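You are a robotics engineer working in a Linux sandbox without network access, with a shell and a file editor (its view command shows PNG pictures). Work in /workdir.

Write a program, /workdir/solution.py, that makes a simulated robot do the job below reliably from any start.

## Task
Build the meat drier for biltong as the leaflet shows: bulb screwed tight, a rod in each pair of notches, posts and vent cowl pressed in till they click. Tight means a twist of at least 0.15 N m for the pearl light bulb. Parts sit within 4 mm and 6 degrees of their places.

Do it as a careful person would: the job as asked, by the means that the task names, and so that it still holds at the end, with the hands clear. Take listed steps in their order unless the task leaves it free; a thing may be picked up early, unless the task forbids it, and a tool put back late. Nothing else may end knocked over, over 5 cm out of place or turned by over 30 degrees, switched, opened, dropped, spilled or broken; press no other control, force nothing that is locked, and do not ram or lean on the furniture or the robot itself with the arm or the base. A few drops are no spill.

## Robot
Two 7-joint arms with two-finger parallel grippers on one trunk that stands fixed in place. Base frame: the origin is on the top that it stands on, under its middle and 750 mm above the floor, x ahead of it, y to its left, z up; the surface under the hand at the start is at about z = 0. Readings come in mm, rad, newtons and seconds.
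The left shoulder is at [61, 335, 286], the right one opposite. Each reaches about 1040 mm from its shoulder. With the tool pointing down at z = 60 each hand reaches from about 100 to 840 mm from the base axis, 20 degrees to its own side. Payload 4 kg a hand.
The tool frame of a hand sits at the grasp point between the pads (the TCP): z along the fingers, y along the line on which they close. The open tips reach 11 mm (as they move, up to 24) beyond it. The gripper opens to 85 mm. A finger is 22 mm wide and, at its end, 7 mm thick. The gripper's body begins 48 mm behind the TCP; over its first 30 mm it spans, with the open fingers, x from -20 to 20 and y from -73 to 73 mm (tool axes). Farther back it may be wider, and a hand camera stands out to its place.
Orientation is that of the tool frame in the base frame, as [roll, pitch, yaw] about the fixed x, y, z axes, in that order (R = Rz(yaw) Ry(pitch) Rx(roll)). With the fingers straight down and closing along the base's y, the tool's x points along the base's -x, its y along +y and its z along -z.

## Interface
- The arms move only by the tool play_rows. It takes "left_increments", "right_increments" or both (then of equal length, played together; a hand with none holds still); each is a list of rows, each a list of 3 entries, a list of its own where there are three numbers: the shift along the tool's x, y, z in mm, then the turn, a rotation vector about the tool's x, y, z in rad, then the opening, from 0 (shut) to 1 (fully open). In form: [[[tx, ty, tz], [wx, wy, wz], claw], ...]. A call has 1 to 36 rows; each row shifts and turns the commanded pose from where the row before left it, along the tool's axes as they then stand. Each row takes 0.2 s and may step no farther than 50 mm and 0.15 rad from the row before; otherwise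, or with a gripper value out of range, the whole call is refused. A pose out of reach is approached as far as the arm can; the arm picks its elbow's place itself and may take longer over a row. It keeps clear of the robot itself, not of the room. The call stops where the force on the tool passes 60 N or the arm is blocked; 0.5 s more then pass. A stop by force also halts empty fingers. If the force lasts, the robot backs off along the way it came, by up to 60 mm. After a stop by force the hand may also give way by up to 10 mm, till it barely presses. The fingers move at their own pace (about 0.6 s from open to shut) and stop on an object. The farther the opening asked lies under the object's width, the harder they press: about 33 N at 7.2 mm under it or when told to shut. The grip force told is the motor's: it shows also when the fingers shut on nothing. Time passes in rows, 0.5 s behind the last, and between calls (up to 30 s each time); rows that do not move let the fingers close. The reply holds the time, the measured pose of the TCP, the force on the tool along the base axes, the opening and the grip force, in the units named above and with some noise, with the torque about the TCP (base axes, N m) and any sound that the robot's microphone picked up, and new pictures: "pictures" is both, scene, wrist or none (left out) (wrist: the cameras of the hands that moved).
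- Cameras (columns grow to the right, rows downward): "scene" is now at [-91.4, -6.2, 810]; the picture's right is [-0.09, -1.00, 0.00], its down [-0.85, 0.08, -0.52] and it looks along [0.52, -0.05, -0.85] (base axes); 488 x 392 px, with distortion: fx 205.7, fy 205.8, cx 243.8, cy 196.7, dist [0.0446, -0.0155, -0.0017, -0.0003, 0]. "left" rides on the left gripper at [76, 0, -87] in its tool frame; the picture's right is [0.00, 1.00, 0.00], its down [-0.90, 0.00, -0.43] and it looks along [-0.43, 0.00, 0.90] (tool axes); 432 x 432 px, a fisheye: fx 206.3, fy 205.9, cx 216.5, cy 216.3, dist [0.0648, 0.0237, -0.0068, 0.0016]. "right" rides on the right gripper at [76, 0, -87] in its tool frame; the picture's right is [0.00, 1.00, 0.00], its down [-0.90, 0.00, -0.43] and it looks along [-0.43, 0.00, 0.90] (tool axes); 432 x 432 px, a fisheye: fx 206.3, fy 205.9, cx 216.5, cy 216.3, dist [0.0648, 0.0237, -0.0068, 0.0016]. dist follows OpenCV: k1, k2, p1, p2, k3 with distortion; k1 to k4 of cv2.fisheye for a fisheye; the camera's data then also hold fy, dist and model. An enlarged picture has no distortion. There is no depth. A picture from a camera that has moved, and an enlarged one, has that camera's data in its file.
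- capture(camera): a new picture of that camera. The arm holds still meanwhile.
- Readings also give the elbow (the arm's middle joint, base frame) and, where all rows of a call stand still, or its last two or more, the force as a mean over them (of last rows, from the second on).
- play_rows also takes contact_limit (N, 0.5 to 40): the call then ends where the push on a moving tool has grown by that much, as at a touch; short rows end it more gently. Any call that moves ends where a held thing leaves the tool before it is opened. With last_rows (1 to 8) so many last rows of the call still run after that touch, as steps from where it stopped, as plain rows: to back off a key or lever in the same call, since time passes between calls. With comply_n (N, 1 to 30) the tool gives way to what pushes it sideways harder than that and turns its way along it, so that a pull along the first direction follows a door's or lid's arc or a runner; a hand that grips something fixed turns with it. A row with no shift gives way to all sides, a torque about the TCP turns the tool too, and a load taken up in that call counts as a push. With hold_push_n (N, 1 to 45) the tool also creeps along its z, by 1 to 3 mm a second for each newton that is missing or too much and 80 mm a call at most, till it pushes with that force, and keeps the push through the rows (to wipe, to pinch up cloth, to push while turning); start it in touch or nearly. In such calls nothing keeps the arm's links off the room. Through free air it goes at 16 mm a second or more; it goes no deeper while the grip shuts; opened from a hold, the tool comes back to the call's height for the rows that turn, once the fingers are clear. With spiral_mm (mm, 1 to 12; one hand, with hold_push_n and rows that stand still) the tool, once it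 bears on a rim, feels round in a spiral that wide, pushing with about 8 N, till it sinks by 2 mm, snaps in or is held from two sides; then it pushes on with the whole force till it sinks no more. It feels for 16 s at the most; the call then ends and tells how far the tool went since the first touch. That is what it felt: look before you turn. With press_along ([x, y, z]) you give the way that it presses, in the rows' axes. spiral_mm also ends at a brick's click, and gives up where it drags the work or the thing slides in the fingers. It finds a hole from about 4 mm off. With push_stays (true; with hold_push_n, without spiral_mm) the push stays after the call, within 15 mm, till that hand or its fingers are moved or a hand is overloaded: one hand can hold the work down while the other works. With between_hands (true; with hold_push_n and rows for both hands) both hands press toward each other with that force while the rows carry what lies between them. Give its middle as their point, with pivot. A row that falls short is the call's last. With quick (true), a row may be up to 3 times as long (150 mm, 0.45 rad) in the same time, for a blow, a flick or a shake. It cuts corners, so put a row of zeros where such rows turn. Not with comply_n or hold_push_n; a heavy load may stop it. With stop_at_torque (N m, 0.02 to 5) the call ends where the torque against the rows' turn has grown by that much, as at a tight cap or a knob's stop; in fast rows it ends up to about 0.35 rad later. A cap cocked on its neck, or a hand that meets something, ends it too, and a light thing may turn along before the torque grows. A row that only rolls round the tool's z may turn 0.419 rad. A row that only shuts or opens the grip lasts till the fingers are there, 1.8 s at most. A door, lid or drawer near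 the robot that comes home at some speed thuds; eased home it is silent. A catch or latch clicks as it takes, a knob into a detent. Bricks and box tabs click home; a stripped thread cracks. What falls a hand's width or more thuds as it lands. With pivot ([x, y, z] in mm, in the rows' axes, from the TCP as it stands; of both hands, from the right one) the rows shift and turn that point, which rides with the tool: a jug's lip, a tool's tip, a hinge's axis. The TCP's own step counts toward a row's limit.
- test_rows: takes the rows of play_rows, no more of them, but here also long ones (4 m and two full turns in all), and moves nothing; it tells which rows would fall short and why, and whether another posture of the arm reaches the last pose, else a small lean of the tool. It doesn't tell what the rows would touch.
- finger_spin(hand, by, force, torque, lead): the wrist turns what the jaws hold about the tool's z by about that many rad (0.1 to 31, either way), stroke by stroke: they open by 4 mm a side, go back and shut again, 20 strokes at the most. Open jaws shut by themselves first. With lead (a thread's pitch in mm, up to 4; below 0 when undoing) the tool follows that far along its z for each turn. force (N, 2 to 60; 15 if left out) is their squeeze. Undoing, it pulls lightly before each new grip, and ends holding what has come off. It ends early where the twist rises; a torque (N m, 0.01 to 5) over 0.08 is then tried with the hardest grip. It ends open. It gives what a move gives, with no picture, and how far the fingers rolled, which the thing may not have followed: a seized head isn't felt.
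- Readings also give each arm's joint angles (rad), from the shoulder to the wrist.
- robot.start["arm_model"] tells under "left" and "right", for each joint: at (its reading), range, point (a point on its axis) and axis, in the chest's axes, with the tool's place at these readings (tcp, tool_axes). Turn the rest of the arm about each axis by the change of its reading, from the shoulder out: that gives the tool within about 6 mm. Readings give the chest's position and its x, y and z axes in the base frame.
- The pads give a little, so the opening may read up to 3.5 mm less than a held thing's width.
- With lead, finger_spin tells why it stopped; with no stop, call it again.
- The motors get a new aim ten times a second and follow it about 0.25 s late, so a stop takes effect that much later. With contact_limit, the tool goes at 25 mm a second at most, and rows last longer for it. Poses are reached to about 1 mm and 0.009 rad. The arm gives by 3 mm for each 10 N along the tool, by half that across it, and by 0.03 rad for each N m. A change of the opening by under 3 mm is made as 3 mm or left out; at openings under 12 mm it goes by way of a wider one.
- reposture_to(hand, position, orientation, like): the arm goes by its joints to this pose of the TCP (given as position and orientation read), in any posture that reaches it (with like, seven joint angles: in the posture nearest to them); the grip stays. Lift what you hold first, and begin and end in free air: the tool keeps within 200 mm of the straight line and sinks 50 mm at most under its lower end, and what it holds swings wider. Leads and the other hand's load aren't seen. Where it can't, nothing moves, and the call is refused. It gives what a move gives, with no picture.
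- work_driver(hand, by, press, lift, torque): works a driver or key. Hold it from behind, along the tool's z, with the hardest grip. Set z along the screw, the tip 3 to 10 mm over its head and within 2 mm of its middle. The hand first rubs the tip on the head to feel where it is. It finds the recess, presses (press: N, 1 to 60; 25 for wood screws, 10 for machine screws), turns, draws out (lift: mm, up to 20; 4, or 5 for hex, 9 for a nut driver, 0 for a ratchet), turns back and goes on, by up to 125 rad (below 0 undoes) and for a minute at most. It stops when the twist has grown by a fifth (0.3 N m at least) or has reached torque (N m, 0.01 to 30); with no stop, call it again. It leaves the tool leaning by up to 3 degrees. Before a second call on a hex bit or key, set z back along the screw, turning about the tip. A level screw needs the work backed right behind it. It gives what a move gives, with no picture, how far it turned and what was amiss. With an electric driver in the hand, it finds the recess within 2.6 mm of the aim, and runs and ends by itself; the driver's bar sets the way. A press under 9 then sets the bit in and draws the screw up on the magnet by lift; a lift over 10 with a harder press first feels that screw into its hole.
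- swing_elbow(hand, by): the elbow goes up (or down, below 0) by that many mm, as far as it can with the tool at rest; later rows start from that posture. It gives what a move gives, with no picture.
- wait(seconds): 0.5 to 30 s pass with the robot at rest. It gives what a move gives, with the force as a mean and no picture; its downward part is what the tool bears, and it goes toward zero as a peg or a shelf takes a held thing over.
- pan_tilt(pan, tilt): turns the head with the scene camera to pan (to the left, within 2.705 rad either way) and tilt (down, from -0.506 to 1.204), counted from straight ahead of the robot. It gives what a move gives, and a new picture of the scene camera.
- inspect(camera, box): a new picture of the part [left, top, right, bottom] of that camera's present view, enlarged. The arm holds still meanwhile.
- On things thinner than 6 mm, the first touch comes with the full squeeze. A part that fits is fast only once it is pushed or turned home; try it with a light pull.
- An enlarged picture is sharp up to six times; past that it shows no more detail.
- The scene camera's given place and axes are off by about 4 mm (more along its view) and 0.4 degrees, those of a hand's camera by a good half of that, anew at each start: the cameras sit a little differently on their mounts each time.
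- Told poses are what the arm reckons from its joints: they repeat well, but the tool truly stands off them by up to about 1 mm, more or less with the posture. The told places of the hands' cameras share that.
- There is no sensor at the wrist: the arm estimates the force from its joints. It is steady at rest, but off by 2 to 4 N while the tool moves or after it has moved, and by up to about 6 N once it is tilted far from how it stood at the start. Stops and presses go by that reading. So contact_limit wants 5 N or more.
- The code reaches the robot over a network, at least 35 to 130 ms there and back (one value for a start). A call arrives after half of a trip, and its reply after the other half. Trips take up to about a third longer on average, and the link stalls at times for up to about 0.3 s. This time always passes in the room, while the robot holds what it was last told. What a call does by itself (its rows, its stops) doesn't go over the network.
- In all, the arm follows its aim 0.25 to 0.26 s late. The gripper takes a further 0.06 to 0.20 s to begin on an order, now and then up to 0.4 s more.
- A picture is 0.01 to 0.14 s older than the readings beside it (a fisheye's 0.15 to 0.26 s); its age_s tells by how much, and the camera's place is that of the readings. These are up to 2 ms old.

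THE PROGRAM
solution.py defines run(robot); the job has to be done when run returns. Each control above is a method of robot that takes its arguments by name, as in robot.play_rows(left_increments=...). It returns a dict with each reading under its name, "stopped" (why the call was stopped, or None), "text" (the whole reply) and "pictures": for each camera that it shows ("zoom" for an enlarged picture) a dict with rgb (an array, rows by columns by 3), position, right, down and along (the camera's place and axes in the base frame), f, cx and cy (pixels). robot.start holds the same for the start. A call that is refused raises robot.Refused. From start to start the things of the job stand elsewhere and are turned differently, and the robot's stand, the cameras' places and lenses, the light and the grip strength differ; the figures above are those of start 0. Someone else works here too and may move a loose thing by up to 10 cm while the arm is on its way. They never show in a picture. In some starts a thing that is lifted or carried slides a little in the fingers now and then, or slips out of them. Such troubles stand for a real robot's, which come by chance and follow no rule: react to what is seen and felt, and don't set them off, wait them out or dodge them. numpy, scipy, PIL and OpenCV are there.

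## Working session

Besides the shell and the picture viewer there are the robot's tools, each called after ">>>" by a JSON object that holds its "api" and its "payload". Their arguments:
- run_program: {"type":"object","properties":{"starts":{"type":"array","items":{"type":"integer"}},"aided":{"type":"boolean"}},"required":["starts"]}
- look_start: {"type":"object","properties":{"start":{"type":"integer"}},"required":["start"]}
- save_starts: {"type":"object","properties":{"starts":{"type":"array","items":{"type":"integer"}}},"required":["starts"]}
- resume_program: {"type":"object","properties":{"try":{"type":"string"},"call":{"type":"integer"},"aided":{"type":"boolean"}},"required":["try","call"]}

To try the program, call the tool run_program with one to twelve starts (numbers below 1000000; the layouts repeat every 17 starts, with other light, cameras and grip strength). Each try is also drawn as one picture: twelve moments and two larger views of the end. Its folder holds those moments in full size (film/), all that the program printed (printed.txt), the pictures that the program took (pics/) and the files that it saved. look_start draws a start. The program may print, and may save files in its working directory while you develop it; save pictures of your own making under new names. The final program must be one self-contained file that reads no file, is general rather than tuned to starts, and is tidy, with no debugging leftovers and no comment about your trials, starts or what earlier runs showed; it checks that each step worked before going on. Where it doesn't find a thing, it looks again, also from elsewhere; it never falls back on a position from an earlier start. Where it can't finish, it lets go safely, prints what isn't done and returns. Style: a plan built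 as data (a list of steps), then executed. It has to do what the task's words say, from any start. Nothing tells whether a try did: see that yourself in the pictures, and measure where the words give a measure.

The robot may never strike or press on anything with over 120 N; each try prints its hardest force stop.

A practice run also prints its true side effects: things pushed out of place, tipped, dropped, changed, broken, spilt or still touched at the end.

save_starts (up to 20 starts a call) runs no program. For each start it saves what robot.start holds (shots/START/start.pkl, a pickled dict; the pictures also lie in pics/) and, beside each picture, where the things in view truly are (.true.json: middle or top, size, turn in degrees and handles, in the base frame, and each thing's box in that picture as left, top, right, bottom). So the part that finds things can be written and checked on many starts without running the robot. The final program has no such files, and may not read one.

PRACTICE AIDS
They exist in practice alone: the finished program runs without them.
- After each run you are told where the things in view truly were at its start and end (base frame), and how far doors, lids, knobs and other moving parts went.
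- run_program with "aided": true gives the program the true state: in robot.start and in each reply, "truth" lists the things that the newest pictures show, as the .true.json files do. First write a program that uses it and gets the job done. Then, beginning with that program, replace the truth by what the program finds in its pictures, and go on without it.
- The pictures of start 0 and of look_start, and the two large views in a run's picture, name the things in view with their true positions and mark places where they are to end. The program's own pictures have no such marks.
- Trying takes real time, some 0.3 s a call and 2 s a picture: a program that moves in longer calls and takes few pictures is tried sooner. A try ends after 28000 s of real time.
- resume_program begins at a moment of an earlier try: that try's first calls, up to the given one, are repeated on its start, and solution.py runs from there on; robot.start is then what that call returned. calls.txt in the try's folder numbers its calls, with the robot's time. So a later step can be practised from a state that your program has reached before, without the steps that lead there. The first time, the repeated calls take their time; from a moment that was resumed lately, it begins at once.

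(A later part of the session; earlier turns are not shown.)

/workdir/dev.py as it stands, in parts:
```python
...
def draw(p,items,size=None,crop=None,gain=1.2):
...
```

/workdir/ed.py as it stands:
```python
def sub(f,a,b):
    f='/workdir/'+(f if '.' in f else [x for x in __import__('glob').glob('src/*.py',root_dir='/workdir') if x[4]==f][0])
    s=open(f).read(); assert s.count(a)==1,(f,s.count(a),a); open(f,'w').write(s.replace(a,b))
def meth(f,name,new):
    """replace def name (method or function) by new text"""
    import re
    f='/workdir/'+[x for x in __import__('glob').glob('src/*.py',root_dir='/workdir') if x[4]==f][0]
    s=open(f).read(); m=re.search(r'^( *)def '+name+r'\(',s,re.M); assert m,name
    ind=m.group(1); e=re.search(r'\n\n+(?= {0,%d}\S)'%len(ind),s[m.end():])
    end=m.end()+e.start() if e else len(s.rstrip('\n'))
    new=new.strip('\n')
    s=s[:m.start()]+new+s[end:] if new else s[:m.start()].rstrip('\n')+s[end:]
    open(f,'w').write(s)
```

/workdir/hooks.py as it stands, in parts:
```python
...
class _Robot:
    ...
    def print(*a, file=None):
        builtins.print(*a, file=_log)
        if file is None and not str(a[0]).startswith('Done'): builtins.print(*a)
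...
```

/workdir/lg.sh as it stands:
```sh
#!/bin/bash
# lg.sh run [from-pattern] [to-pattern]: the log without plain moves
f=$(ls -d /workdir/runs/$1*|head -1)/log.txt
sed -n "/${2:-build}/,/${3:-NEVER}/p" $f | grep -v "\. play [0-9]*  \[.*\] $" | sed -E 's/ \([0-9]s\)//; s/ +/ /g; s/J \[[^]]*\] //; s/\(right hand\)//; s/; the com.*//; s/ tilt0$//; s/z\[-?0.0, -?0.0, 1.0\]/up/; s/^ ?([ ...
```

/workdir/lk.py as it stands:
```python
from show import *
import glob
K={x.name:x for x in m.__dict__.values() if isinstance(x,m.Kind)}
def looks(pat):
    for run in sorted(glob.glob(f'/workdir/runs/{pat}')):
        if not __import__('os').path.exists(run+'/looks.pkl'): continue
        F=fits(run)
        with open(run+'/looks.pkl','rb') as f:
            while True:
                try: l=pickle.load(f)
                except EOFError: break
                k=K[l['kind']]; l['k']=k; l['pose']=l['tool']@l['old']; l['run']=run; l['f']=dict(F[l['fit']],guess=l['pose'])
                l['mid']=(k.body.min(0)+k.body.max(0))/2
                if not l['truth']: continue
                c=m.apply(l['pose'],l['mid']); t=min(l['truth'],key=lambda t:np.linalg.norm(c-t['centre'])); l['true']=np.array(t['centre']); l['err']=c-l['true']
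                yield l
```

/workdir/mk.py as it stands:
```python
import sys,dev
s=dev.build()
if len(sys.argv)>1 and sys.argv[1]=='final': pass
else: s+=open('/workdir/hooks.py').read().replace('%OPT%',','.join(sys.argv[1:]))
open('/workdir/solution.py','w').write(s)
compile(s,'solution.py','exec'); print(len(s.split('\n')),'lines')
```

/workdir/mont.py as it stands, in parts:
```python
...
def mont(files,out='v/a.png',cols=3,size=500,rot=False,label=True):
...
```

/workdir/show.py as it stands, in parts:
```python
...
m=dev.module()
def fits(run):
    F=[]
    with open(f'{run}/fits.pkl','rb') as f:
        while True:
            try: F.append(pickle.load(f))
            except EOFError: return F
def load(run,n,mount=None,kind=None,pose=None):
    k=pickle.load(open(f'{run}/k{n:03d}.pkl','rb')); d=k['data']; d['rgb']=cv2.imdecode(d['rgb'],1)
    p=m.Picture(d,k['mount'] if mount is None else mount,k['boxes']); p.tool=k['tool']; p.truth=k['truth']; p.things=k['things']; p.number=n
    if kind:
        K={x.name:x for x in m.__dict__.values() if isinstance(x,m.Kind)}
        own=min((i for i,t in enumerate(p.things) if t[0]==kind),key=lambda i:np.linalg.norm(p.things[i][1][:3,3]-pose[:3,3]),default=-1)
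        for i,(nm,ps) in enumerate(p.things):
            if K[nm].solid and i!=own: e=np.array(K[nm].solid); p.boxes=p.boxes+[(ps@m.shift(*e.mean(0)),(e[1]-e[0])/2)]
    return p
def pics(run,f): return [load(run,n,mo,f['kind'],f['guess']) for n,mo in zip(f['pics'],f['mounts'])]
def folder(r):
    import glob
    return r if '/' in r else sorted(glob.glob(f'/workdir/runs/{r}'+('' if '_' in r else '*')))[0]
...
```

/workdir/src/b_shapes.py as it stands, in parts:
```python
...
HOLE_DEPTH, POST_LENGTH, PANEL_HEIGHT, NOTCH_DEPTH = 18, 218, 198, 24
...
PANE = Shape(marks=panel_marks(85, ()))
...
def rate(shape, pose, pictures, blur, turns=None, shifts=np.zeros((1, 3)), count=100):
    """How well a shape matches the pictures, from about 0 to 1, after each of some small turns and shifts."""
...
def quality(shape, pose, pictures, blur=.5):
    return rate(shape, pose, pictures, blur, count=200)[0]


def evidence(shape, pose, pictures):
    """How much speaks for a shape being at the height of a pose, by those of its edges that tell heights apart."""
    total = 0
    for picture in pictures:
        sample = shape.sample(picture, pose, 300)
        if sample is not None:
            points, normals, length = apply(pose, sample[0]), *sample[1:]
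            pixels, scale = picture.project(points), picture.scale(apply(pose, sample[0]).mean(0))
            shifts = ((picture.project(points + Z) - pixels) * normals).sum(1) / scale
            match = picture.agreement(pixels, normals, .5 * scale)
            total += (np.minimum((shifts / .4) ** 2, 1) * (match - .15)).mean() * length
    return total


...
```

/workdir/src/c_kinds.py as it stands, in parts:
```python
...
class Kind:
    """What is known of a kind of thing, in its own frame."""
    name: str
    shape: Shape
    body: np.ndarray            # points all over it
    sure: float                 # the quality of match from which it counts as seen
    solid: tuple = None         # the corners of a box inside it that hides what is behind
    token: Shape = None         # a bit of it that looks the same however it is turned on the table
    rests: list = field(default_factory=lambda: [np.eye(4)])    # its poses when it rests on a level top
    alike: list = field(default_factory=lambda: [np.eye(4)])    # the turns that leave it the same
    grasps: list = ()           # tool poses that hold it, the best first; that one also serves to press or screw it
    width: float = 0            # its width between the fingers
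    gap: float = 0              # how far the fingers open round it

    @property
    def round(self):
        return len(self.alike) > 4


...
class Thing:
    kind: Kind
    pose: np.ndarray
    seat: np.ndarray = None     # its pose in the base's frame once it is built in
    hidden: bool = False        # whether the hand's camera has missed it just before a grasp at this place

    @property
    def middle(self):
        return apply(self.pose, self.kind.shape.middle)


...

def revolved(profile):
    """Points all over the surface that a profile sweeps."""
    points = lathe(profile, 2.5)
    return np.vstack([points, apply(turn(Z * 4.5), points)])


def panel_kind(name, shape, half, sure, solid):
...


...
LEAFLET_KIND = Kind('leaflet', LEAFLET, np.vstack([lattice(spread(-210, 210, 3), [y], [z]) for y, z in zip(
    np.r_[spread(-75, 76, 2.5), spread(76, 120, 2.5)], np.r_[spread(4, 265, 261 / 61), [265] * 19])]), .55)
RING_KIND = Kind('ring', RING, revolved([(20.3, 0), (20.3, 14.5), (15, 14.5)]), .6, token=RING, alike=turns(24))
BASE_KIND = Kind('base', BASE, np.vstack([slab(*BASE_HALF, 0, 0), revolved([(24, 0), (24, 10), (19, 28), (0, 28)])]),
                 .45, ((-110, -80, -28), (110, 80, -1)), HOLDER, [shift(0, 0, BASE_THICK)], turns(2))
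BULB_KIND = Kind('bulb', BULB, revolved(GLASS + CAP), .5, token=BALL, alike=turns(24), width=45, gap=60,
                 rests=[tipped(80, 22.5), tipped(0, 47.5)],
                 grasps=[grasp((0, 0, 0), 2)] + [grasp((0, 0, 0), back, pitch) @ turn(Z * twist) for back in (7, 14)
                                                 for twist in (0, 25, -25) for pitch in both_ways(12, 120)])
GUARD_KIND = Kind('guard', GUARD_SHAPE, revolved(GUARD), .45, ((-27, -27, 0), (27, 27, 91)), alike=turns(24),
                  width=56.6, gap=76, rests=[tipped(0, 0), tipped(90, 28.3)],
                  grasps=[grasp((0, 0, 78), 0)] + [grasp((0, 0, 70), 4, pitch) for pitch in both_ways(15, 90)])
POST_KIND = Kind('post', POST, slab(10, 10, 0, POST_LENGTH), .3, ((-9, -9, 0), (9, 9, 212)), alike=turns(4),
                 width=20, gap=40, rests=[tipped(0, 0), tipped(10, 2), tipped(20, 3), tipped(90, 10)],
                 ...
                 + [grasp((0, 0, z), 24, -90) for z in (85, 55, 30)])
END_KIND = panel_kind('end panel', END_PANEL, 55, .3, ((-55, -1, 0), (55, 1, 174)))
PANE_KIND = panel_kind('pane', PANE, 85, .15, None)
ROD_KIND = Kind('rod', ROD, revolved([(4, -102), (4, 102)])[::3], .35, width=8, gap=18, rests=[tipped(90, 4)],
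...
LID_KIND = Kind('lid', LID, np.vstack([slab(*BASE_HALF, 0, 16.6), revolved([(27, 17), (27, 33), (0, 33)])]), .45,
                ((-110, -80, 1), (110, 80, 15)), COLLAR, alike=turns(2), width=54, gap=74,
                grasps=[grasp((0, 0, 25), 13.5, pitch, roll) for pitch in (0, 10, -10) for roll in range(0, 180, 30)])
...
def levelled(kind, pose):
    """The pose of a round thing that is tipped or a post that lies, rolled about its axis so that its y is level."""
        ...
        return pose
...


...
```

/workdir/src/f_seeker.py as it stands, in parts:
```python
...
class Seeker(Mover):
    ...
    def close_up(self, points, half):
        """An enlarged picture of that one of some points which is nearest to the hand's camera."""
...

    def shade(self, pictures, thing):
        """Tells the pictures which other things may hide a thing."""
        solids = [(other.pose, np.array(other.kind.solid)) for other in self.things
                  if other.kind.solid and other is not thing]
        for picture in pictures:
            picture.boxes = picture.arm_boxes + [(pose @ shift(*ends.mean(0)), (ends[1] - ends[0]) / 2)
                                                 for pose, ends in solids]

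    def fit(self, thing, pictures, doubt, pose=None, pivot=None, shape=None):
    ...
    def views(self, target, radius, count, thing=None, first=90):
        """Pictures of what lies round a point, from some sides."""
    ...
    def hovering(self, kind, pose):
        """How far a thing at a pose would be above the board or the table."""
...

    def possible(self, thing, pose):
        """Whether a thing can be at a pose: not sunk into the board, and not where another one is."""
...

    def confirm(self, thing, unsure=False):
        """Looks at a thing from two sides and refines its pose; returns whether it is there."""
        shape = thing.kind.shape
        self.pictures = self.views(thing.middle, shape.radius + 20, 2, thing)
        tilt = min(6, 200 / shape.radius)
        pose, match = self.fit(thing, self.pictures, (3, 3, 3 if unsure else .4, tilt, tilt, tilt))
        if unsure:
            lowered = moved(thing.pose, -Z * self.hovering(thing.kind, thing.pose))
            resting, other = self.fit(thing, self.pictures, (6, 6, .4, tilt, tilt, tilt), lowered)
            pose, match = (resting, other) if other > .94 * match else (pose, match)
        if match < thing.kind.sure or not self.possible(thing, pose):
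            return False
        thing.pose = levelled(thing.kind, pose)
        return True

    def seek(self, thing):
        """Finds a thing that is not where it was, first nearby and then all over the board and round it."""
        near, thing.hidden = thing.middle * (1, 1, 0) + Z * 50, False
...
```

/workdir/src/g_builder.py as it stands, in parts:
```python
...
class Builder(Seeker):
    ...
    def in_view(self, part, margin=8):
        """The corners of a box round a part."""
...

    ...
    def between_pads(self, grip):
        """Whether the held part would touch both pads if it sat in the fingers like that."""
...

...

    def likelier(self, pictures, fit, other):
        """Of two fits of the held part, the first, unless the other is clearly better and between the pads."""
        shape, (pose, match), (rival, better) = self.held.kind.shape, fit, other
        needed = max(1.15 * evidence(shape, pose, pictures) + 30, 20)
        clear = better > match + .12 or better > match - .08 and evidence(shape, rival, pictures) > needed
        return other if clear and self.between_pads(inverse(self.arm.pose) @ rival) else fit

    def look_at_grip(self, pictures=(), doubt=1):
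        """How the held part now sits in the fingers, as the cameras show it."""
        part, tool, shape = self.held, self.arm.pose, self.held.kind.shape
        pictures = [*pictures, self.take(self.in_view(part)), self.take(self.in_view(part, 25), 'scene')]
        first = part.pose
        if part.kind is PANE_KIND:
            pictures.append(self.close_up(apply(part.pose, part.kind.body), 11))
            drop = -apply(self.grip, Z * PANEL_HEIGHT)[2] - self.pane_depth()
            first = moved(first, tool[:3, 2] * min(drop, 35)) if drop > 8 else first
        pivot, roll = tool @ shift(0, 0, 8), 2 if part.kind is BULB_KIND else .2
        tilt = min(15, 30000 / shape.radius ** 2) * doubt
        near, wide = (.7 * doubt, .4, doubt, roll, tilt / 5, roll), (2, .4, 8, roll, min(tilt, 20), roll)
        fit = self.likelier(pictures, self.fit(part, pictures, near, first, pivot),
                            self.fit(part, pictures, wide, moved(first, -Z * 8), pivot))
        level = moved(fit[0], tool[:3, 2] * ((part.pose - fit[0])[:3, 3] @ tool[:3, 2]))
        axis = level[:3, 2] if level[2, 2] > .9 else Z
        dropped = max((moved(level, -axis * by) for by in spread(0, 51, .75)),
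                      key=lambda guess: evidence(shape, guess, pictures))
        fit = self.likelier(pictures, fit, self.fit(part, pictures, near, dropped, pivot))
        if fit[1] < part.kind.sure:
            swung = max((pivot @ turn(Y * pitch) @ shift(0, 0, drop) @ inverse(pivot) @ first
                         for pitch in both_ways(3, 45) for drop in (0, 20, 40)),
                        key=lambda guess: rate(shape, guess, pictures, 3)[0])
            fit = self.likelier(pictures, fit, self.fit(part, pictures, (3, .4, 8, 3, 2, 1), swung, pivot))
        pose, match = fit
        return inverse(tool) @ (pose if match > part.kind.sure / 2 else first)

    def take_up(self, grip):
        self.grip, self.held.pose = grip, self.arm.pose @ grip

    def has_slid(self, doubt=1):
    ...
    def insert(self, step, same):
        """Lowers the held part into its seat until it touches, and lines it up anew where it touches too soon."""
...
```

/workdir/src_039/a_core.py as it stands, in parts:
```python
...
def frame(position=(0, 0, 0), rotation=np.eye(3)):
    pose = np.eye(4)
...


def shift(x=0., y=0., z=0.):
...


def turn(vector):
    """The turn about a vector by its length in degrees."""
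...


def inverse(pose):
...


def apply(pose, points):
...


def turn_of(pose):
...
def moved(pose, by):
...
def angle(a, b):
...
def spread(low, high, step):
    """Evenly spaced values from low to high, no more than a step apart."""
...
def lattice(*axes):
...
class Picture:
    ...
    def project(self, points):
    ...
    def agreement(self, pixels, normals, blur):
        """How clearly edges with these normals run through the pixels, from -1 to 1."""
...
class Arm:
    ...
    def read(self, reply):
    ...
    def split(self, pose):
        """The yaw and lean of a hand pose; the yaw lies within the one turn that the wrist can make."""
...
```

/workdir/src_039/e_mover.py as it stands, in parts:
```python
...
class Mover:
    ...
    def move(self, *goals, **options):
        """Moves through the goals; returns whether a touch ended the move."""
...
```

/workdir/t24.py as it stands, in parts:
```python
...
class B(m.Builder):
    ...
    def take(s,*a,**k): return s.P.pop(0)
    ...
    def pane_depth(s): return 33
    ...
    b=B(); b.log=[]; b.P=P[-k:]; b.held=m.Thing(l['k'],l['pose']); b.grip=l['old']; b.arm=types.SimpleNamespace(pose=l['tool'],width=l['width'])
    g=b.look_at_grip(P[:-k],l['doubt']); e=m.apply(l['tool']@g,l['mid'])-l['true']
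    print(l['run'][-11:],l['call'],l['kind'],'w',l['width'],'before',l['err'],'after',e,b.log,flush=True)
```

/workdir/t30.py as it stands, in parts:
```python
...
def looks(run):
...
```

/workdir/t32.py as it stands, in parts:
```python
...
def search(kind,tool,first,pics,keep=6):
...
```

```bash
cd /workdir && cat > t35.py <<'E'
import show,glob,collections,numpy as np,re
from show import m
D=collections.defaultdict(list)
for run in sorted(glob.glob('runs/03[169]*')+glob.glob('runs/040*')):
    try: F=show.fits(run)
    except: continue
    for f in F:
        d=f['doubt']
        if len(f['pics'])==2 and tuple(d[:2])==(3,3) and d[2] in (3,.4) and d[3]>0 and f['pivot'] is None: D[f['kind']].append((round(f['q'],2),run[5:8]+':'+run.split('start')[1]))
for k,v in D.items():
    v.sort(); print(k,len(v),'median',v[len(v)//2][0],' '.join(f'{q:.2f}({r})' for q,r in v[:16]))
E
python3 t35.py
```

```text
bulb 102 median 0.68 0.19(040:105) 0.27(040:105) 0.38(040:105) 0.39(031:38) 0.40(031:48) 0.40(040:105) 0.41(040:105) 0.47(040:105) 0.56(031:37) 0.56(036:44) 0.57(039:54) 0.58(036:39) 0.58(036:44) 0.61(031:38) 0.62(036:39) 0.63(031:36)
guard 64 median 0.68 0.02(031:37) 0.09(039:66) 0.58(039:57) 0.58(039:60) 0.59(031:36) 0.59(040:107) 0.60(031:34) 0.60(031:46) 0.60(036:47) 0.60(040:104) 0.61(031:49) 0.61(036:39) 0.61(036:51) 0.61(039:63) 0.61(040:100) 0.61(040:102)
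post 243 median 0.66 0.51(039:58) 0.51(039:66) 0.52(031:46) 0.52(031:46) 0.52(036:39) 0.52(039:53) 0.52(039:54) 0.53(039:57) 0.54(031:41) 0.54(036:39) 0.54(036:51) 0.54(036:58) 0.54(039:55) 0.54(040:101) 0.55(031:37) 0.55(036:44)
end panel 122 median 0.63 0.55(039:53) 0.56(039:58) 0.56(040:101) 0.57(031:41) 0.57(031:46) 0.57(039:54) 0.57(039:60) 0.57(040:104) 0.58(031:41) 0.58(036:58) 0.58(039:53) 0.58(040:102) 0.58(040:103) 0.59(031:37) 0.59(031:38) 0.59(031:49)
pane 137 median 0.57 0.07(040:100) 0.09(040:100) 0.10(040:103) 0.19(040:100) 0.21(040:100) 0.22(040:100) 0.26(040:100) 0.26(040:100) 0.26(040:100) 0.28(040:100) 0.28(040:100) 0.38(040:103) 0.38(040:103) 0.38(040:103) 0.39(040:103) 0.39(040:103)
rod 171 median 0.57 0.21(031:41) 0.43(031:37) 0.43(031:37) 0.44(031:36) 0.45(036:58) 0.46(036:58) 0.46(039:58) 0.46(039:66) 0.46(040:101) 0.47(031:36) 0.47(039:58) 0.48(031:37) 0.48(031:41) 0.48(039:58) 0.49(036:58) 0.49(039:54)
lid 56 median 0.87 0.83(036:58) 0.84(031:41) 0.84(036:44) 0.84(036:47) 0.84(039:58) 0.84(039:66) 0.84(040:102) 0.85(031:34) 0.85(031:37) 0.85(031:46) 0.85(031:48) 0.85(031:49) 0.85(031:8) 0.85(036:39) 0.85(036:50) 0.85(036:51)
cowl 77 median 0.67 0.00(031:48) 0.05(036:58) 0.08(036:58) 0.24(039:55) 0.26(036:39) 0.28(040:106) 0.45(040:107) 0.46(036:58) 0.50(036:58) 0.52(039:66) 0.55(031:38) 0.62(031:36) 0.62(039:53) 0.62(039:60) 0.62(040:101) 0.64(031:49)
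```

```bash
cd /workdir && cat > e41.py <<'E'
from ed import *
meth('b','evidence','''
def evidence(shape, pose, pictures, ways=(Z,)):
    """How much speaks for a shape being at a pose, by those of its edges that would show a shift along some ways."""
    total = 0
    for picture in pictures:
        sample = shape.sample(picture, pose, 300)
        if sample is not None:
            points, normals, length = apply(pose, sample[0]), *sample[1:]
            pixels, scale = picture.project(points), picture.scale(apply(pose, sample[0]).mean(0))
            shifts = [((picture.project(points + way) - pixels) * normals).sum(1) / scale for way in ways]
            match = picture.agreement(pixels, normals, .5 * scale)
            total += (np.minimum(np.square(shifts).sum(0) / .16, 1) * (match - .15)).mean() * length
    return total
''')
meth('g','likelier','''
    def likelier(self, pictures, fit, other, ways=(Z,), lead=30):
        """Of two fits of the held part, the first, unless the other is clearly better and between the pads."""
        shape, (pose, match), (rival, better) = self.held.kind.shape, fit, other
        needed = 1.15 * max(evidence(shape, pose, pictures, ways), -9) + lead
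        clear = better > match + .12 or better > match - .08 and evidence(shape, rival, pictures, ways) > needed
        return other if clear and self.between_pads(inverse(self.arm.pose) @ rival) else fit

    def swings(self, pictures):
        """The best matching poses of the held part among all the ways it can have slid and swung between the pads."""
        kind, pivot = self.held.kind, self.arm.pose @ shift(0, 0, 8)
        reach = min(abs(apply(self.first_grip, kind.body)[:, 0]).max(), 66)
        poses, scores = [], []
        for pitch in spread(-44, 44, 2):
            axes = pivot @ turn(Y * pitch)
            pose = axes @ shift(0, 0, -8) @ self.first_grip
            shifts = lattice(spread(-reach, reach, 3), [0], spread(-12, 57, 3)) @ axes[:3, :3].T
            rates = rate(kind.shape, pose, pictures, 1.2, shifts=shifts, count=120)
            poses.append(moved(pose, shifts[rates.argmax()]))
            scores.append(rates.max())
        peaks = ndimage.maximum_filter(scores, 3) == scores
        return [poses[index] for index in np.argsort(scores)[::-1] if peaks[index]][:5]
''')
meth('g','look_at_grip','''
    def look_at_grip(self, pictures=(), doubt=1):
        """How the held part now sits in the fingers, as the cameras show it."""
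        part, tool, shape = self.held, self.arm.pose, self.held.kind.shape
        flat, first = part.kind in (END_KIND, PANE_KIND), part.pose
        side_view = self.take(self.in_view(part, 25), 'scene')
        pictures = [*pictures, self.take(self.in_view(part)), side_view]
        if part.kind is PANE_KIND:
            pictures.append(self.close_up(apply(part.pose, part.kind.body), 11))
            drop = -apply(self.grip, Z * PANEL_HEIGHT)[2] - self.pane_depth()
            first = moved(first, tool[:3, 2] * min(drop, 35)) if drop > 8 and first[:3, 2] @ tool[:3, 2] < -.99 else first
        pivot, roll = tool @ shift(0, 0, 8), 2 if part.kind is BULB_KIND else .2
        tilt = min(15, 30000 / shape.radius ** 2) * doubt
        near, wide = (.7 * doubt, .4, doubt, roll, tilt / 5, roll), (2, .4, 8, roll, min(tilt, 20), roll)
        fit = self.likelier(pictures, self.fit(part, pictures, near, first, pivot),
                            self.fit(part, pictures, wide, moved(first, -Z * 8), pivot))
        level = moved(fit[0], tool[:3, 2] * ((part.pose - fit[0])[:3, 3] @ tool[:3, 2]))
        axis = level[:3, 2] if level[2, 2] > .9 else Z
        dropped = max((moved(level, -axis * by) for by in spread(0, 51, .75)),
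                      key=lambda guess: evidence(shape, guess, pictures))
        fit = self.likelier(pictures, fit, self.fit(part, pictures, near, dropped, pivot))
        if flat or doubt > 2 or fit[1] < part.kind.sure:
            ways, middle = tool[:3, (0, 2)].T, frame(part.middle, tool[:3, :3])
            swung = max((self.fit(part, pictures, (2, .4, 2, roll, 1, roll), guess, middle)
                         for guess in self.swings([side_view] if flat else pictures)),
                        key=lambda other: evidence(shape, other[0], pictures, ways))
            fit = self.likelier(pictures, fit, swung, ways, 100)
        pose, match = fit
        return inverse(tool) @ (pose if match > part.kind.sure / 2 else first)
''')
# things that hide others
sub('c',"    solid: tuple = None         # the corners of a box inside it that hides what is behind\n","    solid: tuple = None         # a box inside it that hides what is behind, as (pose, half sizes)\n")
sub('c',"def revolved(profile):","""def box(half_x, half_y, low, high):
    return shift(0, 0, (low + high) / 2), np.array([half_x, half_y, (high - low) / 2])


def revolved(profile):""")
sub('c',"""    np.r_[spread(-75, 76, 2.5), spread(76, 120, 2.5)], np.r_[spread(4, 265, 261 / 61), [265] * 19])]), .55)""","""    np.r_[spread(-75, 76, 2.5), spread(76, 120, 2.5)], np.r_[spread(4, 265, 261 / 61), [265] * 19])]), .55,
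    (shift(0, 0, 134.5) @ turn(X * 60), np.array([210, 151, 1])))""")
sub('c',"((-110, -80, -28), (110, 80, -1))","box(110, 80, -28, -1)")
sub('c',"((-27, -27, 0), (27, 27, 91))","box(27, 27, 0, 91)")
sub('c',"((-9, -9, 0), (9, 9, 212))","box(9, 9, 0, 212)")
sub('c',"((-55, -1, 0), (55, 1, 174))","box(55, 1, 0, 174)")
sub('c',"((-110, -80, 1), (110, 80, 15))","box(110, 80, 1, 15)")
meth('f','shade','''
    def shade(self, pictures, thing):
        """Tells the pictures which other things may hide a thing."""
        solids = [(other.pose @ other.kind.solid[0], other.kind.solid[1]) for other in self.things
                  if other.kind.solid and other is not thing]
        for picture in pictures:
            picture.boxes = picture.arm_boxes + solids
''')
meth('f','confirm','''
    def confirm(self, thing, unsure=False):
        """Looks at a thing from two sides, others after each miss, and refines its pose; returns whether it is there."""
        shape = thing.kind.shape
        self.pictures = self.views(thing.middle, shape.radius + 20, 2, thing, 90 + 55 * thing.misses)
        tilt = min(6, 200 / shape.radius)
        pose, match = self.fit(thing, self.pictures, (3, 3, 3 if unsure else .4, tilt, tilt, tilt))
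        if unsure:
            lowered = moved(thing.pose, -Z * self.hovering(thing.kind, thing.pose))
            resting, other = self.fit(thing, self.pictures, (6, 6, .4, tilt, tilt, tilt), lowered)
            pose, match = (resting, other) if other > .94 * match else (pose, match)
        if match < thing.kind.sure * (.8 if unsure else 1) or not self.possible(thing, pose):
            thing.misses += 1
            return False
        thing.pose = levelled(thing.kind, pose)
        return True
''')
sub('c',"    hidden: bool = False ","    misses: int = 0             # how often a close look has not shown it\n    hidden: bool = False ")
sub('show.py',"e=np.array(K[nm].solid); p.boxes=p.boxes+[(ps@m.shift(*e.mean(0)),(e[1]-e[0])/2)]","p.boxes=p.boxes+[(ps@K[nm].solid[0],K[nm].solid[1])]")
E
python3 e41.py && cat t24.py | head -40; python3 - <<'E'
import sys; sys.path.insert(0,'/workdir')
import show,glob
v=[]
for run in sorted(glob.glob('/workdir/runs/03[169]*')+glob.glob('/workdir/runs/040_start10[12467]')):
    for f in show.fits(run):
        d=f['doubt']
        if f['kind']=='pane' and len(f['pics'])==2 and tuple(d[:2])==(3,3) and f['pivot'] is None: v.append(round(f['q'],2))
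print(sorted(v)[:10])
E
```

```text
from lk import *
import types
np.set_printoptions(precision=0,suppress=True,linewidth=200)
class B(m.Builder):
    def __init__(s): pass
    def shade(s,*a): pass
    def take(s,*a,**k): return s.P.pop(0)
    close_up=take
    def pane_depth(s): return 33
    def fit(s,*a,**k):
        r=super().fit(*a,**k); s.log.append('q%.2f tilt%.0f'%(r[1],m.angle(r[0][:3,2],m.Z))); return r
for pat in sys.argv[1:]:
  for l in looks(pat):
    if np.linalg.norm(l['err'][:2])<6: continue
    P=pics(l['run'],l['f']); k=3 if l['kind']=='pane' else 2
    b=B(); b.log=[]; b.P=P[-k:]; b.held=m.Thing(l['k'],l['pose']); b.grip=l['old']; b.arm=types.SimpleNamespace(pose=l['tool'],width=l['width'])
    g=b.look_at_grip(P[:-k],l['doubt']); e=m.apply(l['tool']@g,l['mid'])-l['true']
    print(l['run'][-11:],l['call'],l['kind'],'w',l['width'],'before',l['err'],'after',e,b.log,flush=True)
[np.float64(0.49), np.float64(0.49), np.float64(0.49), np.float64(0.49), np.float64(0.5), np.float64(0.5), np.float64(0.51), np.float64(0.51), np.float64(0.51), np.float64(0.51)]
```

```bash
cd /workdir && python3 - <<'E'
from ed import *
sub('c',"panel_kind('pane', PANE, 85, .15, None)","panel_kind('pane', PANE, 85, .35, None)")
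E
cat > t36.py <<'E'
# replay look_at_grip on recorded looks; print those whose result differs
import show,sys,glob,re,types,time,numpy as np
from show import m
from t30 import looks
from t32 import dist,K
np.set_printoptions(precision=0,suppress=True,linewidth=200)
class B(m.Builder):
    def __init__(s): pass
    def shade(s,*a): pass
    def take(s,pts,camera='right'):
        i=next(i for i,p in enumerate(s.P) if (np.linalg.norm(p.eye-s.arm.pose[:3,3])>200)==(camera=='scene')); return s.P.pop(i)
    def close_up(s,*a): return s.take(None)
    def pane_depth(s): return s.depth
force=int(sys.argv[2])
for run in sum((sorted(glob.glob(f'runs/{a}*')) for a in sys.argv[3:]),[]):
    try: LL=looks(run)
    except: continue
    F=show.fits(run); log=open(run+'/log.txt').read(); out=[]; n=0; t=time.time(); kind=None
    for L in LL:
        if kind!=L['kind'] or L['call']-last>14: first=L['old']
        kind,last=L['kind'],L['call']
        if not re.search(sys.argv[1],kind): continue
        P=show.pics(run,F[L['fit']]); k=3 if kind=='pane' else 2; n+=1
        b=B(); b.P=P[-k:]; b.grip=L['old']; b.first_grip=first; b.held=m.Thing(K[kind],L['tool']@L['old']); b.arm=types.SimpleNamespace(pose=L['tool'],width=L['width'])
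        d=re.search(r'\n *%d .*pane_depth (\S+)'%L['call'],log); b.depth=float(d.group(1)) if d else 33
        g=b.look_at_grip(P[:-k],max(L['doubt'],force)); body=K[kind].body; mid=(body.min(0)+body.max(0))/2
        def err(g):
            if not L['truth']: return ''
            c=m.apply(L['tool']@g,mid); return 'E%.0f'%min(np.linalg.norm(c-t['centre']) for t in L['truth'])
        ch=np.linalg.norm(m.apply(g,mid)-m.apply(L['new'],mid))+m.angle(g[:3,2],L['new'][:3,2])
        if ch>4: out.append(f"{L['call']}{kind[:3]}:{err(L['new'])}>{err(g)} r{m.turn_of(g@m.inverse(first))[1]:.0f} {g[(0,2),3]}")
    print(run[5:],n,'%.1fs'%((time.time()-t)/max(n,1)),' '.join(out),flush=True)
E
(python3 t36.py 'pane' 1 040 041 > o1.txt &  python3 t36.py pane 1 039 036 > o2.txt; wait); cat o1.txt o2.txt
```

```text
040_start100 31 1.9s 434pan:> r18 [ 12. 171.] 440pan:> r19 [ 15. 172.] 446pan:> r19 [ 15. 172.] 452pan:> r19 [ 17. 171.] 460pan:> r20 [ 15. 171.] 471pan:> r6 [-20. 168.] 482pan:> r5 [-24. 169.] 493pan:> r4 [-27. 168.] 505pan:> r1 [-33. 168.] 515pan:> r-1 [-38. 166.] 521pan:> r14 [ 90. 206.] 526pan:> r15 [ 88. 195.] 531pan:> r-1 [-38. 165.]
040_start101 20 1.6s 
040_start102 20 1.7s 
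040_start103 28 1.7s 416pan:> r20 [  8. 167.] 422pan:> r21 [ 12. 167.] 428pan:> r21 [ 12. 168.] 433pan:> r21 [ 13. 163.] 438pan:> r20 [ 10. 164.] 444pan:> r20 [ 11. 167.] 451pan:> r21 [ 12. 167.] 461pan:> r23 [ 16. 164.] 472pan:> r25 [ 23. 165.] 485pan:> r25 [ 23. 164.] 497pan:> r25 [ 22. 164.] 508pan:> r25 [ 22. 166.]
040_start104 21 1.8s 436pan:> r20 [111. 131.]
040_start106 20 1.6s 
040_start107 21 1.8s 442pan:> r3 [  1. 178.] 452pan:> r5 [  2. 179.] 458pan:> r10 [ 88. 169.] 465pan:> r5 [  3. 177.]
041_start100 8 1.8s 434pan:E27>E1 r18 [  4. 171.] 439pan:E26>E1 r18 [  3. 172.] 445pan:E26>E62 r-3 [ 32. 187.] 450pan:E41>E5 r20 [ 11. 167.] 455pan:E41>E3 r20 [ 12. 170.] 460pan:E40>E0 r20 [ 10. 171.] 466pan:E42>E1 r20 [  8. 171.]
039_start53 21 1.8s 
039_start54 21 1.6s 
039_start55 22 1.7s 
039_start57 21 1.6s 443pan:E8>E2 r0 [  0. 163.]
039_start58 21 1.6s 
039_start60 21 1.8s 
039_start63 22 1.6s 383pan:E1>E8 r-2 [ -3. 174.]
039_start66 20 1.7s 
036_start39 21 1.8s 
036_start44 21 1.8s 
036_start47 21 1.9s 356pan:E6>E1 r1 [  5. 171.] 361pan:E6>E41 r4 [ 51. 160.] 372pan:E5>E2 r0 [  4. 171.]
036_start50 21 2.0s 
036_start51 20 2.1s 
036_start58 21 2.0s 
```

```bash
cd /workdir && cat > t37.py <<'E'
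import sys; A=sys.argv[1:]; sys.argv=['x','none','1']
from t36 import *
import dev,mont,cv2
ims=[]
for a in A:
    r,call=a.split(':'); run=show.folder(r); F=show.fits(run); log=open(run+'/log.txt').read(); kind=None
    for L in looks(run):
        if kind!=L['kind'] or L['call']-last>14: first=L['old']
        kind,last=L['kind'],L['call']
        if L['call']!=int(call): continue
        P=show.pics(run,F[L['fit']]); k=3 if kind=='pane' else 2
        b=B(); b.P=P[-k:]; b.grip=L['old']; b.first_grip=first; b.held=m.Thing(K[kind],L['tool']@L['old']); b.arm=types.SimpleNamespace(pose=L['tool'],width=L['width'])
        d=re.search(r'\n *%d .*pane_depth (\S+)'%L['call'],log); b.depth=float(d.group(1)) if d else 33
        g=b.look_at_grip(P[:-k],L['doubt']); sc=[p for p in P if np.linalg.norm(p.eye-L['tool'][:3,3])>200][0]; ways=L['tool'][:3,(0,2)].T; sh=K[kind].shape
        print(a,L['doubt'],[(round(m.quality(sh,L['tool']@x,P),2),[round(m.evidence(sh,L['tool']@x,[p],ways)) for p in P]) for x in (L['new'],g)])
        ims+=[dev.draw(sc,[(sh,L['tool']@x)],400) for x in (L['new'],g)]
mont.mont(ims,cols=4,size=400)
E
python3 t37.py 040_start104:436 040_start107:458 041_start100:445 036_start47:361 039_start63:383
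```

```text
040_start104:436 1 [(np.float64(0.5), [1, -11, -4, 169, -10]), (np.float64(0.43), [111, 36, 32, -77, 190])]
040_start107:458 1 [(np.float64(0.53), [-2, 199, 0]), (np.float64(0.54), [-1, 369, 4])]
041_start100:445 3 [(np.float64(0.3), [-3, 34, -1]), (np.float64(0.34), [0, 421, -2])]
036_start47:361 1 [(np.float64(0.61), [-6, 114, -12]), (np.float64(0.61), [2, 221, 2])]
039_start63:383 1 [(np.float64(0.58), [1, -17, -7, 287, -13]), (np.float64(0.59), [2, 2, 5, 186, 12])]
```

View /workdir/v/a.png

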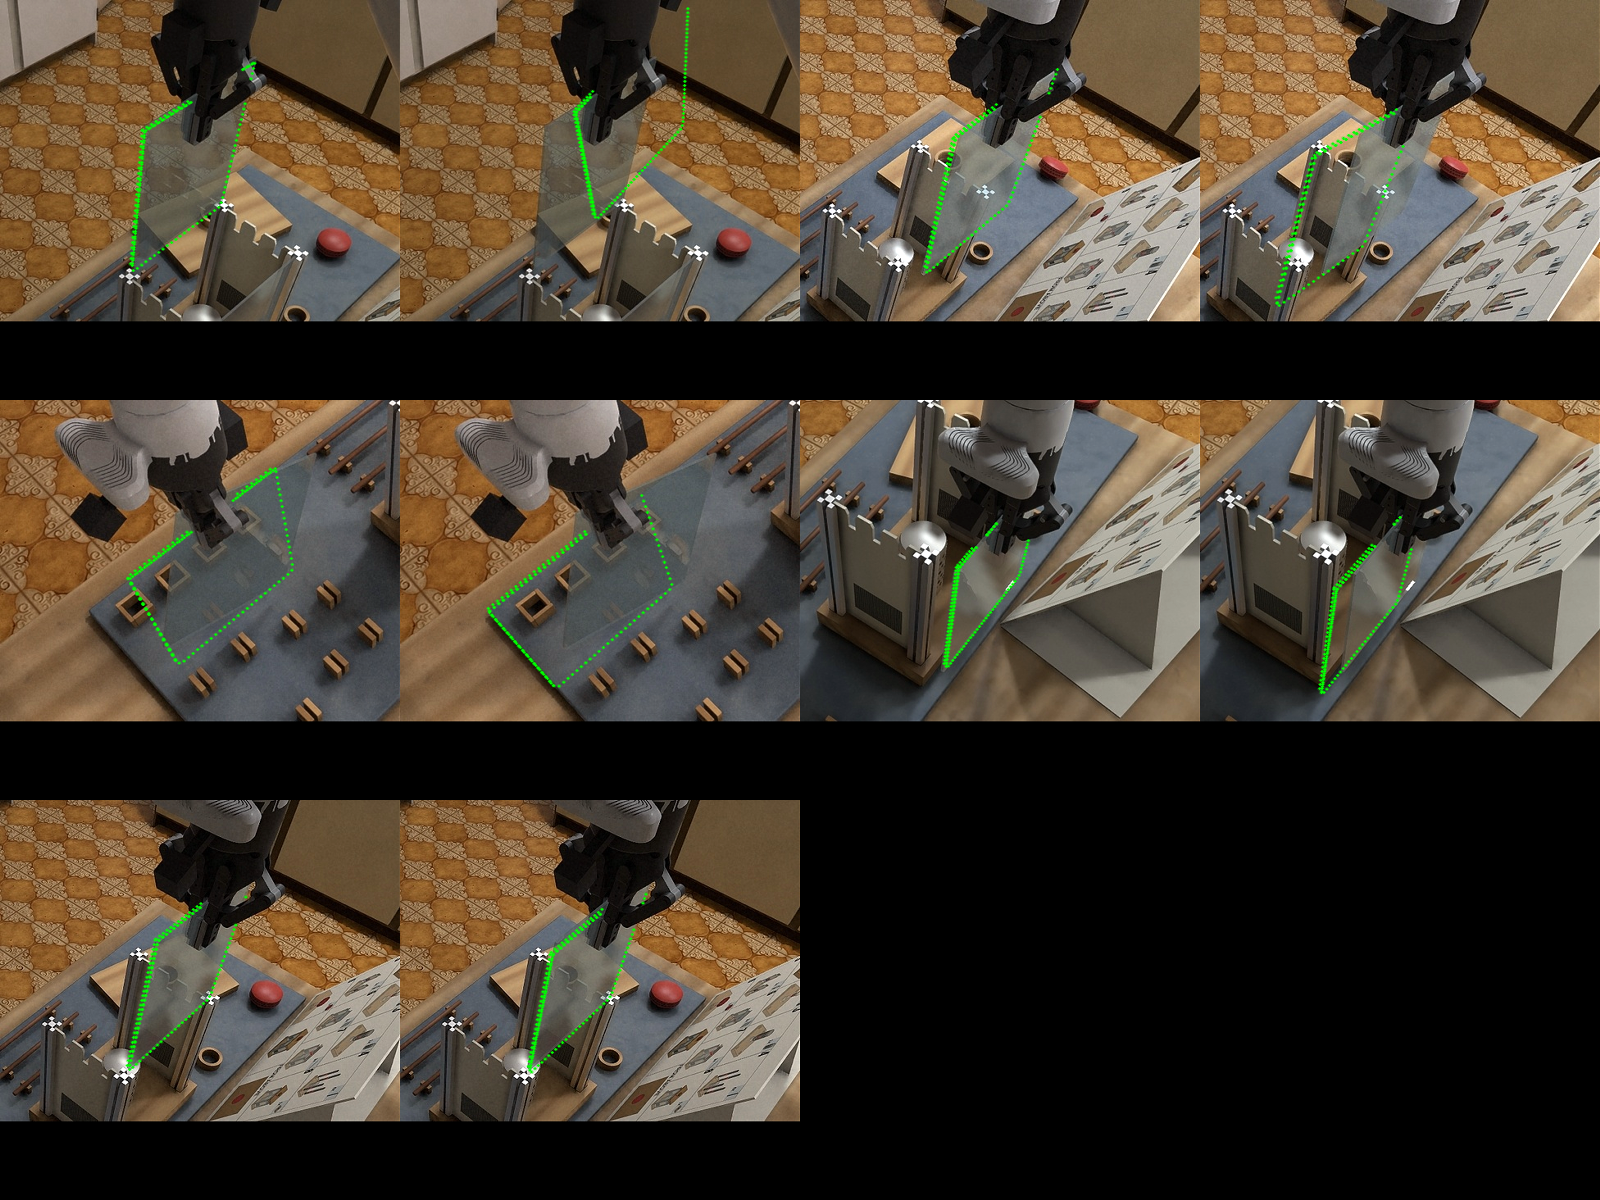

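```bash
cd /workdir && cat > e42.py <<'E'
from ed import *
meth('g','likelier','''
    def likelier(self, pictures, fit, other):
        """Of two fits of the held part, the first, unless the other is clearly better and between the pads."""
        shape, (pose, match), (rival, better) = self.held.kind.shape, fit, other
        needed = max(1.15 * evidence(shape, pose, pictures) + 30, 20)
        clear = better > match + .12 or better > match - .08 and evidence(shape, rival, pictures) > needed
        return other if clear and self.between_pads(rival) else fit
''')
meth('g','between_pads','''
    def between_pads(self, pose):
        """Whether the held part would touch both pads if it were at a pose."""
        x, y, z = apply(inverse(self.arm.pose) @ pose, self.held.kind.body).T
        y = y[(abs(x) < 12) & (z > -15) & (z < 25)]
        return len(y) > 0 and max(abs(y.max() - self.arm.width / 2), abs(y.min() + self.arm.width / 2)) < 2.5
''')
sub('g','''    def look_at_grip(self''','''    def second_view(self):
        """A picture of the held part before another background: the hand moves a little, and comes back."""
        aim, tool = self.arm.aim, self.arm.pose
        self.move(moved(aim, 12 * Z + 7 * aim[:3, 0]), rest=1)
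        picture, back = self.take(self.in_view(self.held, 25), 'scene'), tool @ inverse(self.arm.pose)
        picture.told, picture.arm_boxes = back @ picture.told, [(back @ pose, half) for pose, half in picture.arm_boxes]
        self.move(aim, rest=1)
        return picture

    def or_swung(self, fit, pictures, telling):
        """A fit of the held part, or a quite different one if the telling pictures and then a second view show it."""
        part, tool, ways = self.held, self.arm.pose, self.arm.pose[:3, (0, 2)].T
        for lead in (100, 200):
            fits = [self.fit(part, pictures, (2, .4, 2, .2, 1, .2), guess, frame(part.middle, tool[:3, :3]))
                    for guess in self.swings(telling)]
            own, *others = (evidence(part.kind.shape, pose, telling, ways) * self.between_pads(pose)
                            for pose, _ in [fit] + fits)
            if max(others) < 1.15 * max(own, 0) + lead:
                return fit
            if lead == 100:
                view = self.second_view()
                pictures, telling = pictures + [view], telling + [view]
        return fits[np.argmax(others)]

    def look_at_grip(self''')
sub('g','''            ways, middle = tool[:3, (0, 2)].T, frame(part.middle, tool[:3, :3])
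            swung = max((self.fit(part, pictures, (2, .4, 2, roll, 1, roll), guess, middle)
                         for guess in self.swings([side_view] if flat else pictures)),
                        key=lambda other: evidence(shape, other[0], pictures, ways))
            fit = self.likelier(pictures, fit, swung, ways, 100)
''','''            fit = self.or_swung(fit, pictures, [side_view] if flat else pictures)
''')
sub('g','''            first = moved(first, tool[:3, 2] * min(drop, 35)) if drop > 8 and first[:3, 2] @ tool[:3, 2] < -.99 else first
''','''            if drop > 8 and angle(first[:3, 2], -tool[:3, 2]) < 6:
                first = moved(first, tool[:3, 2] * min(drop, 35))
''')
E
python3 e42.py && python3 mk.py until=10 "resume='/workdir/runs/040_start100/state09.pkl'"
```

```text
1903 lines
```

>>> {"api": "resume_program", "payload": {"try": "040_start100", "call": 412, "aided": true}}

```text
start 100: the program ran to its end; ended at 902 s after 52 calls; force stops 0; side effects: none; picture: runs/044_start100/film.png
truly, at the start (base frame, mm): bulb guard middle [587.0, -359.0, 59.0], turned 55.0 degrees; end panel middle [285.0, 19.0, 111.0], turned 135.0 degrees; clear side pane middle [203.0, 101.0, 111.0], turned 135.0 degrees; end panel middle [246.0, 58.0, 111.0], turned 135.0 degrees; clear side pane middle [161.0, 143.0, 111.0], turned 135.0 degrees; hanging rod middle [527.0, -52.0, 28.0], turned 135.0 degrees; hanging rod middle [557.0, -22.0, 28.0], turned 135.0 degrees; hanging rod middle [587.0, 7.0, 28.0], turned 135.0 degrees; drier lid middle [757.0, -226.0, 29.0], turned -36.0 degrees; pearl light bulb middle [654.0, -438.0, 31.0], turned -154.0 degrees; corner post middle [410.0, 156.0, 121.0], turned 135.0 degrees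; corner post middle [370.0, 195.0, 121.0], turned 135.0 degrees; corner post middle [331.0, 235.0, 121.0], turned 135.0 degrees; corner post middle [291.0, 274.0, 121.0], turned 135.0 degrees; vent cowl middle [752.0, -473.0, 22.0], turned 139.0 degrees; meat drier leaflet middle [418.0, -460.0, 133.0], turned 131.0 degrees
truly, at the end (base frame, mm): bulb guard middle [439.0, -141.0, 87.0], turned 56.0 degrees; end panel middle [375.0, -76.0, 139.0], turned 135.0 degrees; clear side pane middle [395.0, -183.0, 139.0], turned 45.0 degrees; end panel middle [503.0, -204.0, 139.0], turned 135.0 degrees; clear side pane middle [480.0, -97.0, 139.0], turned -135.0 degrees; hanging rod middle [527.0, -52.0, 28.0], turned 135.0 degrees; hanging rod middle [557.0, -22.0, 28.0], turned 135.0 degrees; hanging rod middle [587.0, 7.0, 28.0], turned 135.0 degrees; drier lid middle [757.0, -226.0, 29.0], turned -36.0 degrees; corner post middle [545.0, -162.0, 131.0], turned 135.0 degrees; corner post middle [460.0, -247.0, 131.0], turned 135.0 degrees; corner post middle [417.0, -35.0, 131.0], turned 135.0 degrees; corner post middle [332.0, -119.0, 131.0], turned 135.0 degrees; vent cowl middle [752.0, -473.0, 22.0], turned 139.0 degrees; meat drier leaflet middle [414.0, -469.0, 133.0], turned 130.0 degrees; drier base middle [439.0, -141.0, 40.0], turned 135.0 degrees
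real 75s cpu 13s calls 464 pics 27 mem 201
```

```bash
cd /workdir && ls runs | tail -2; ./lg.sh $(ls runs | tail -1) "> bring" | grep -v "< fit\|depth" | cut -c1-140 | head -50
```

```text
043_start105
044_start100
424 > bring 
425 . play 3 {'cl': 10} [395.5 60.2 205.8] w2.9 F [1, 2, -3] 
429 < look_at_grip check_grip grip [ 1.2 -0.3 163.4] [-0.1 0.3 0.1] ERR[ 0.8 -1.1 1.4] tilt2
430 . play 36 {'cl': 10} [227.1 -64.8 210.2] w2.9 F [0, 0, -3] 
434 < look_at_grip check_grip grip [ 0.6 0. 164.5] [ 0. 0.2 -0. ] ERR[ 0.7 -0.5 0.7]
435 . play 20 {'cl': 10} [ 0.7 -31.3 214.4] w2.9 F [1, 0, -3] 
439 < look_at_grip check_grip grip [ 0.2 0.5 164.6] [-0.1 0.1 0.1] ERR[0.5 0.2 0.8]
445 < look_at_grip check_grip grip [ 0.4 0.4 164.6] [-0.1 0.1 0.1] ERR[ 0.9 -0. 0.4] tilt5
446 > insert 
452 < look_at_grip check_grip grip [ -0.4 0.7 162.7] [-0.1 -0.3 0.1] ERR[ 0.3 -0.7 1.9]
453 . play 2 {'cl': 20} [ 0.2 3.9 409.7] w2.9 F [0, -1, -1] 
455 . play 9 {'cl': 7} [ 0.1 5.2 384.3] w2.9 F [0, 2, -3] 
456 . play 21 {'cl': 15} [ 1.3 5.4 218.4] w2.9 F [1, 0, 0] 
457 . play 10 {'cl': 9} [ 1.8 4.9 204.9] w2.9 F [1, 0, -1] stopped in row 9 : TOUCH
457 < insert height 1.8
457 > release 
463 < standing -0.2
463 < build DONE slide in clear pane 2 miss [-0.1 0.5 -0.2] tilt 0.1 (12s)
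Done: slide in clear pane 2
464 . play 1 {'cl': 15} [-154.6 102.6 433.4] w18.0 F [0, 2, -1] 
real 75s cpu 13s calls 464 pics 27 mem 201
```

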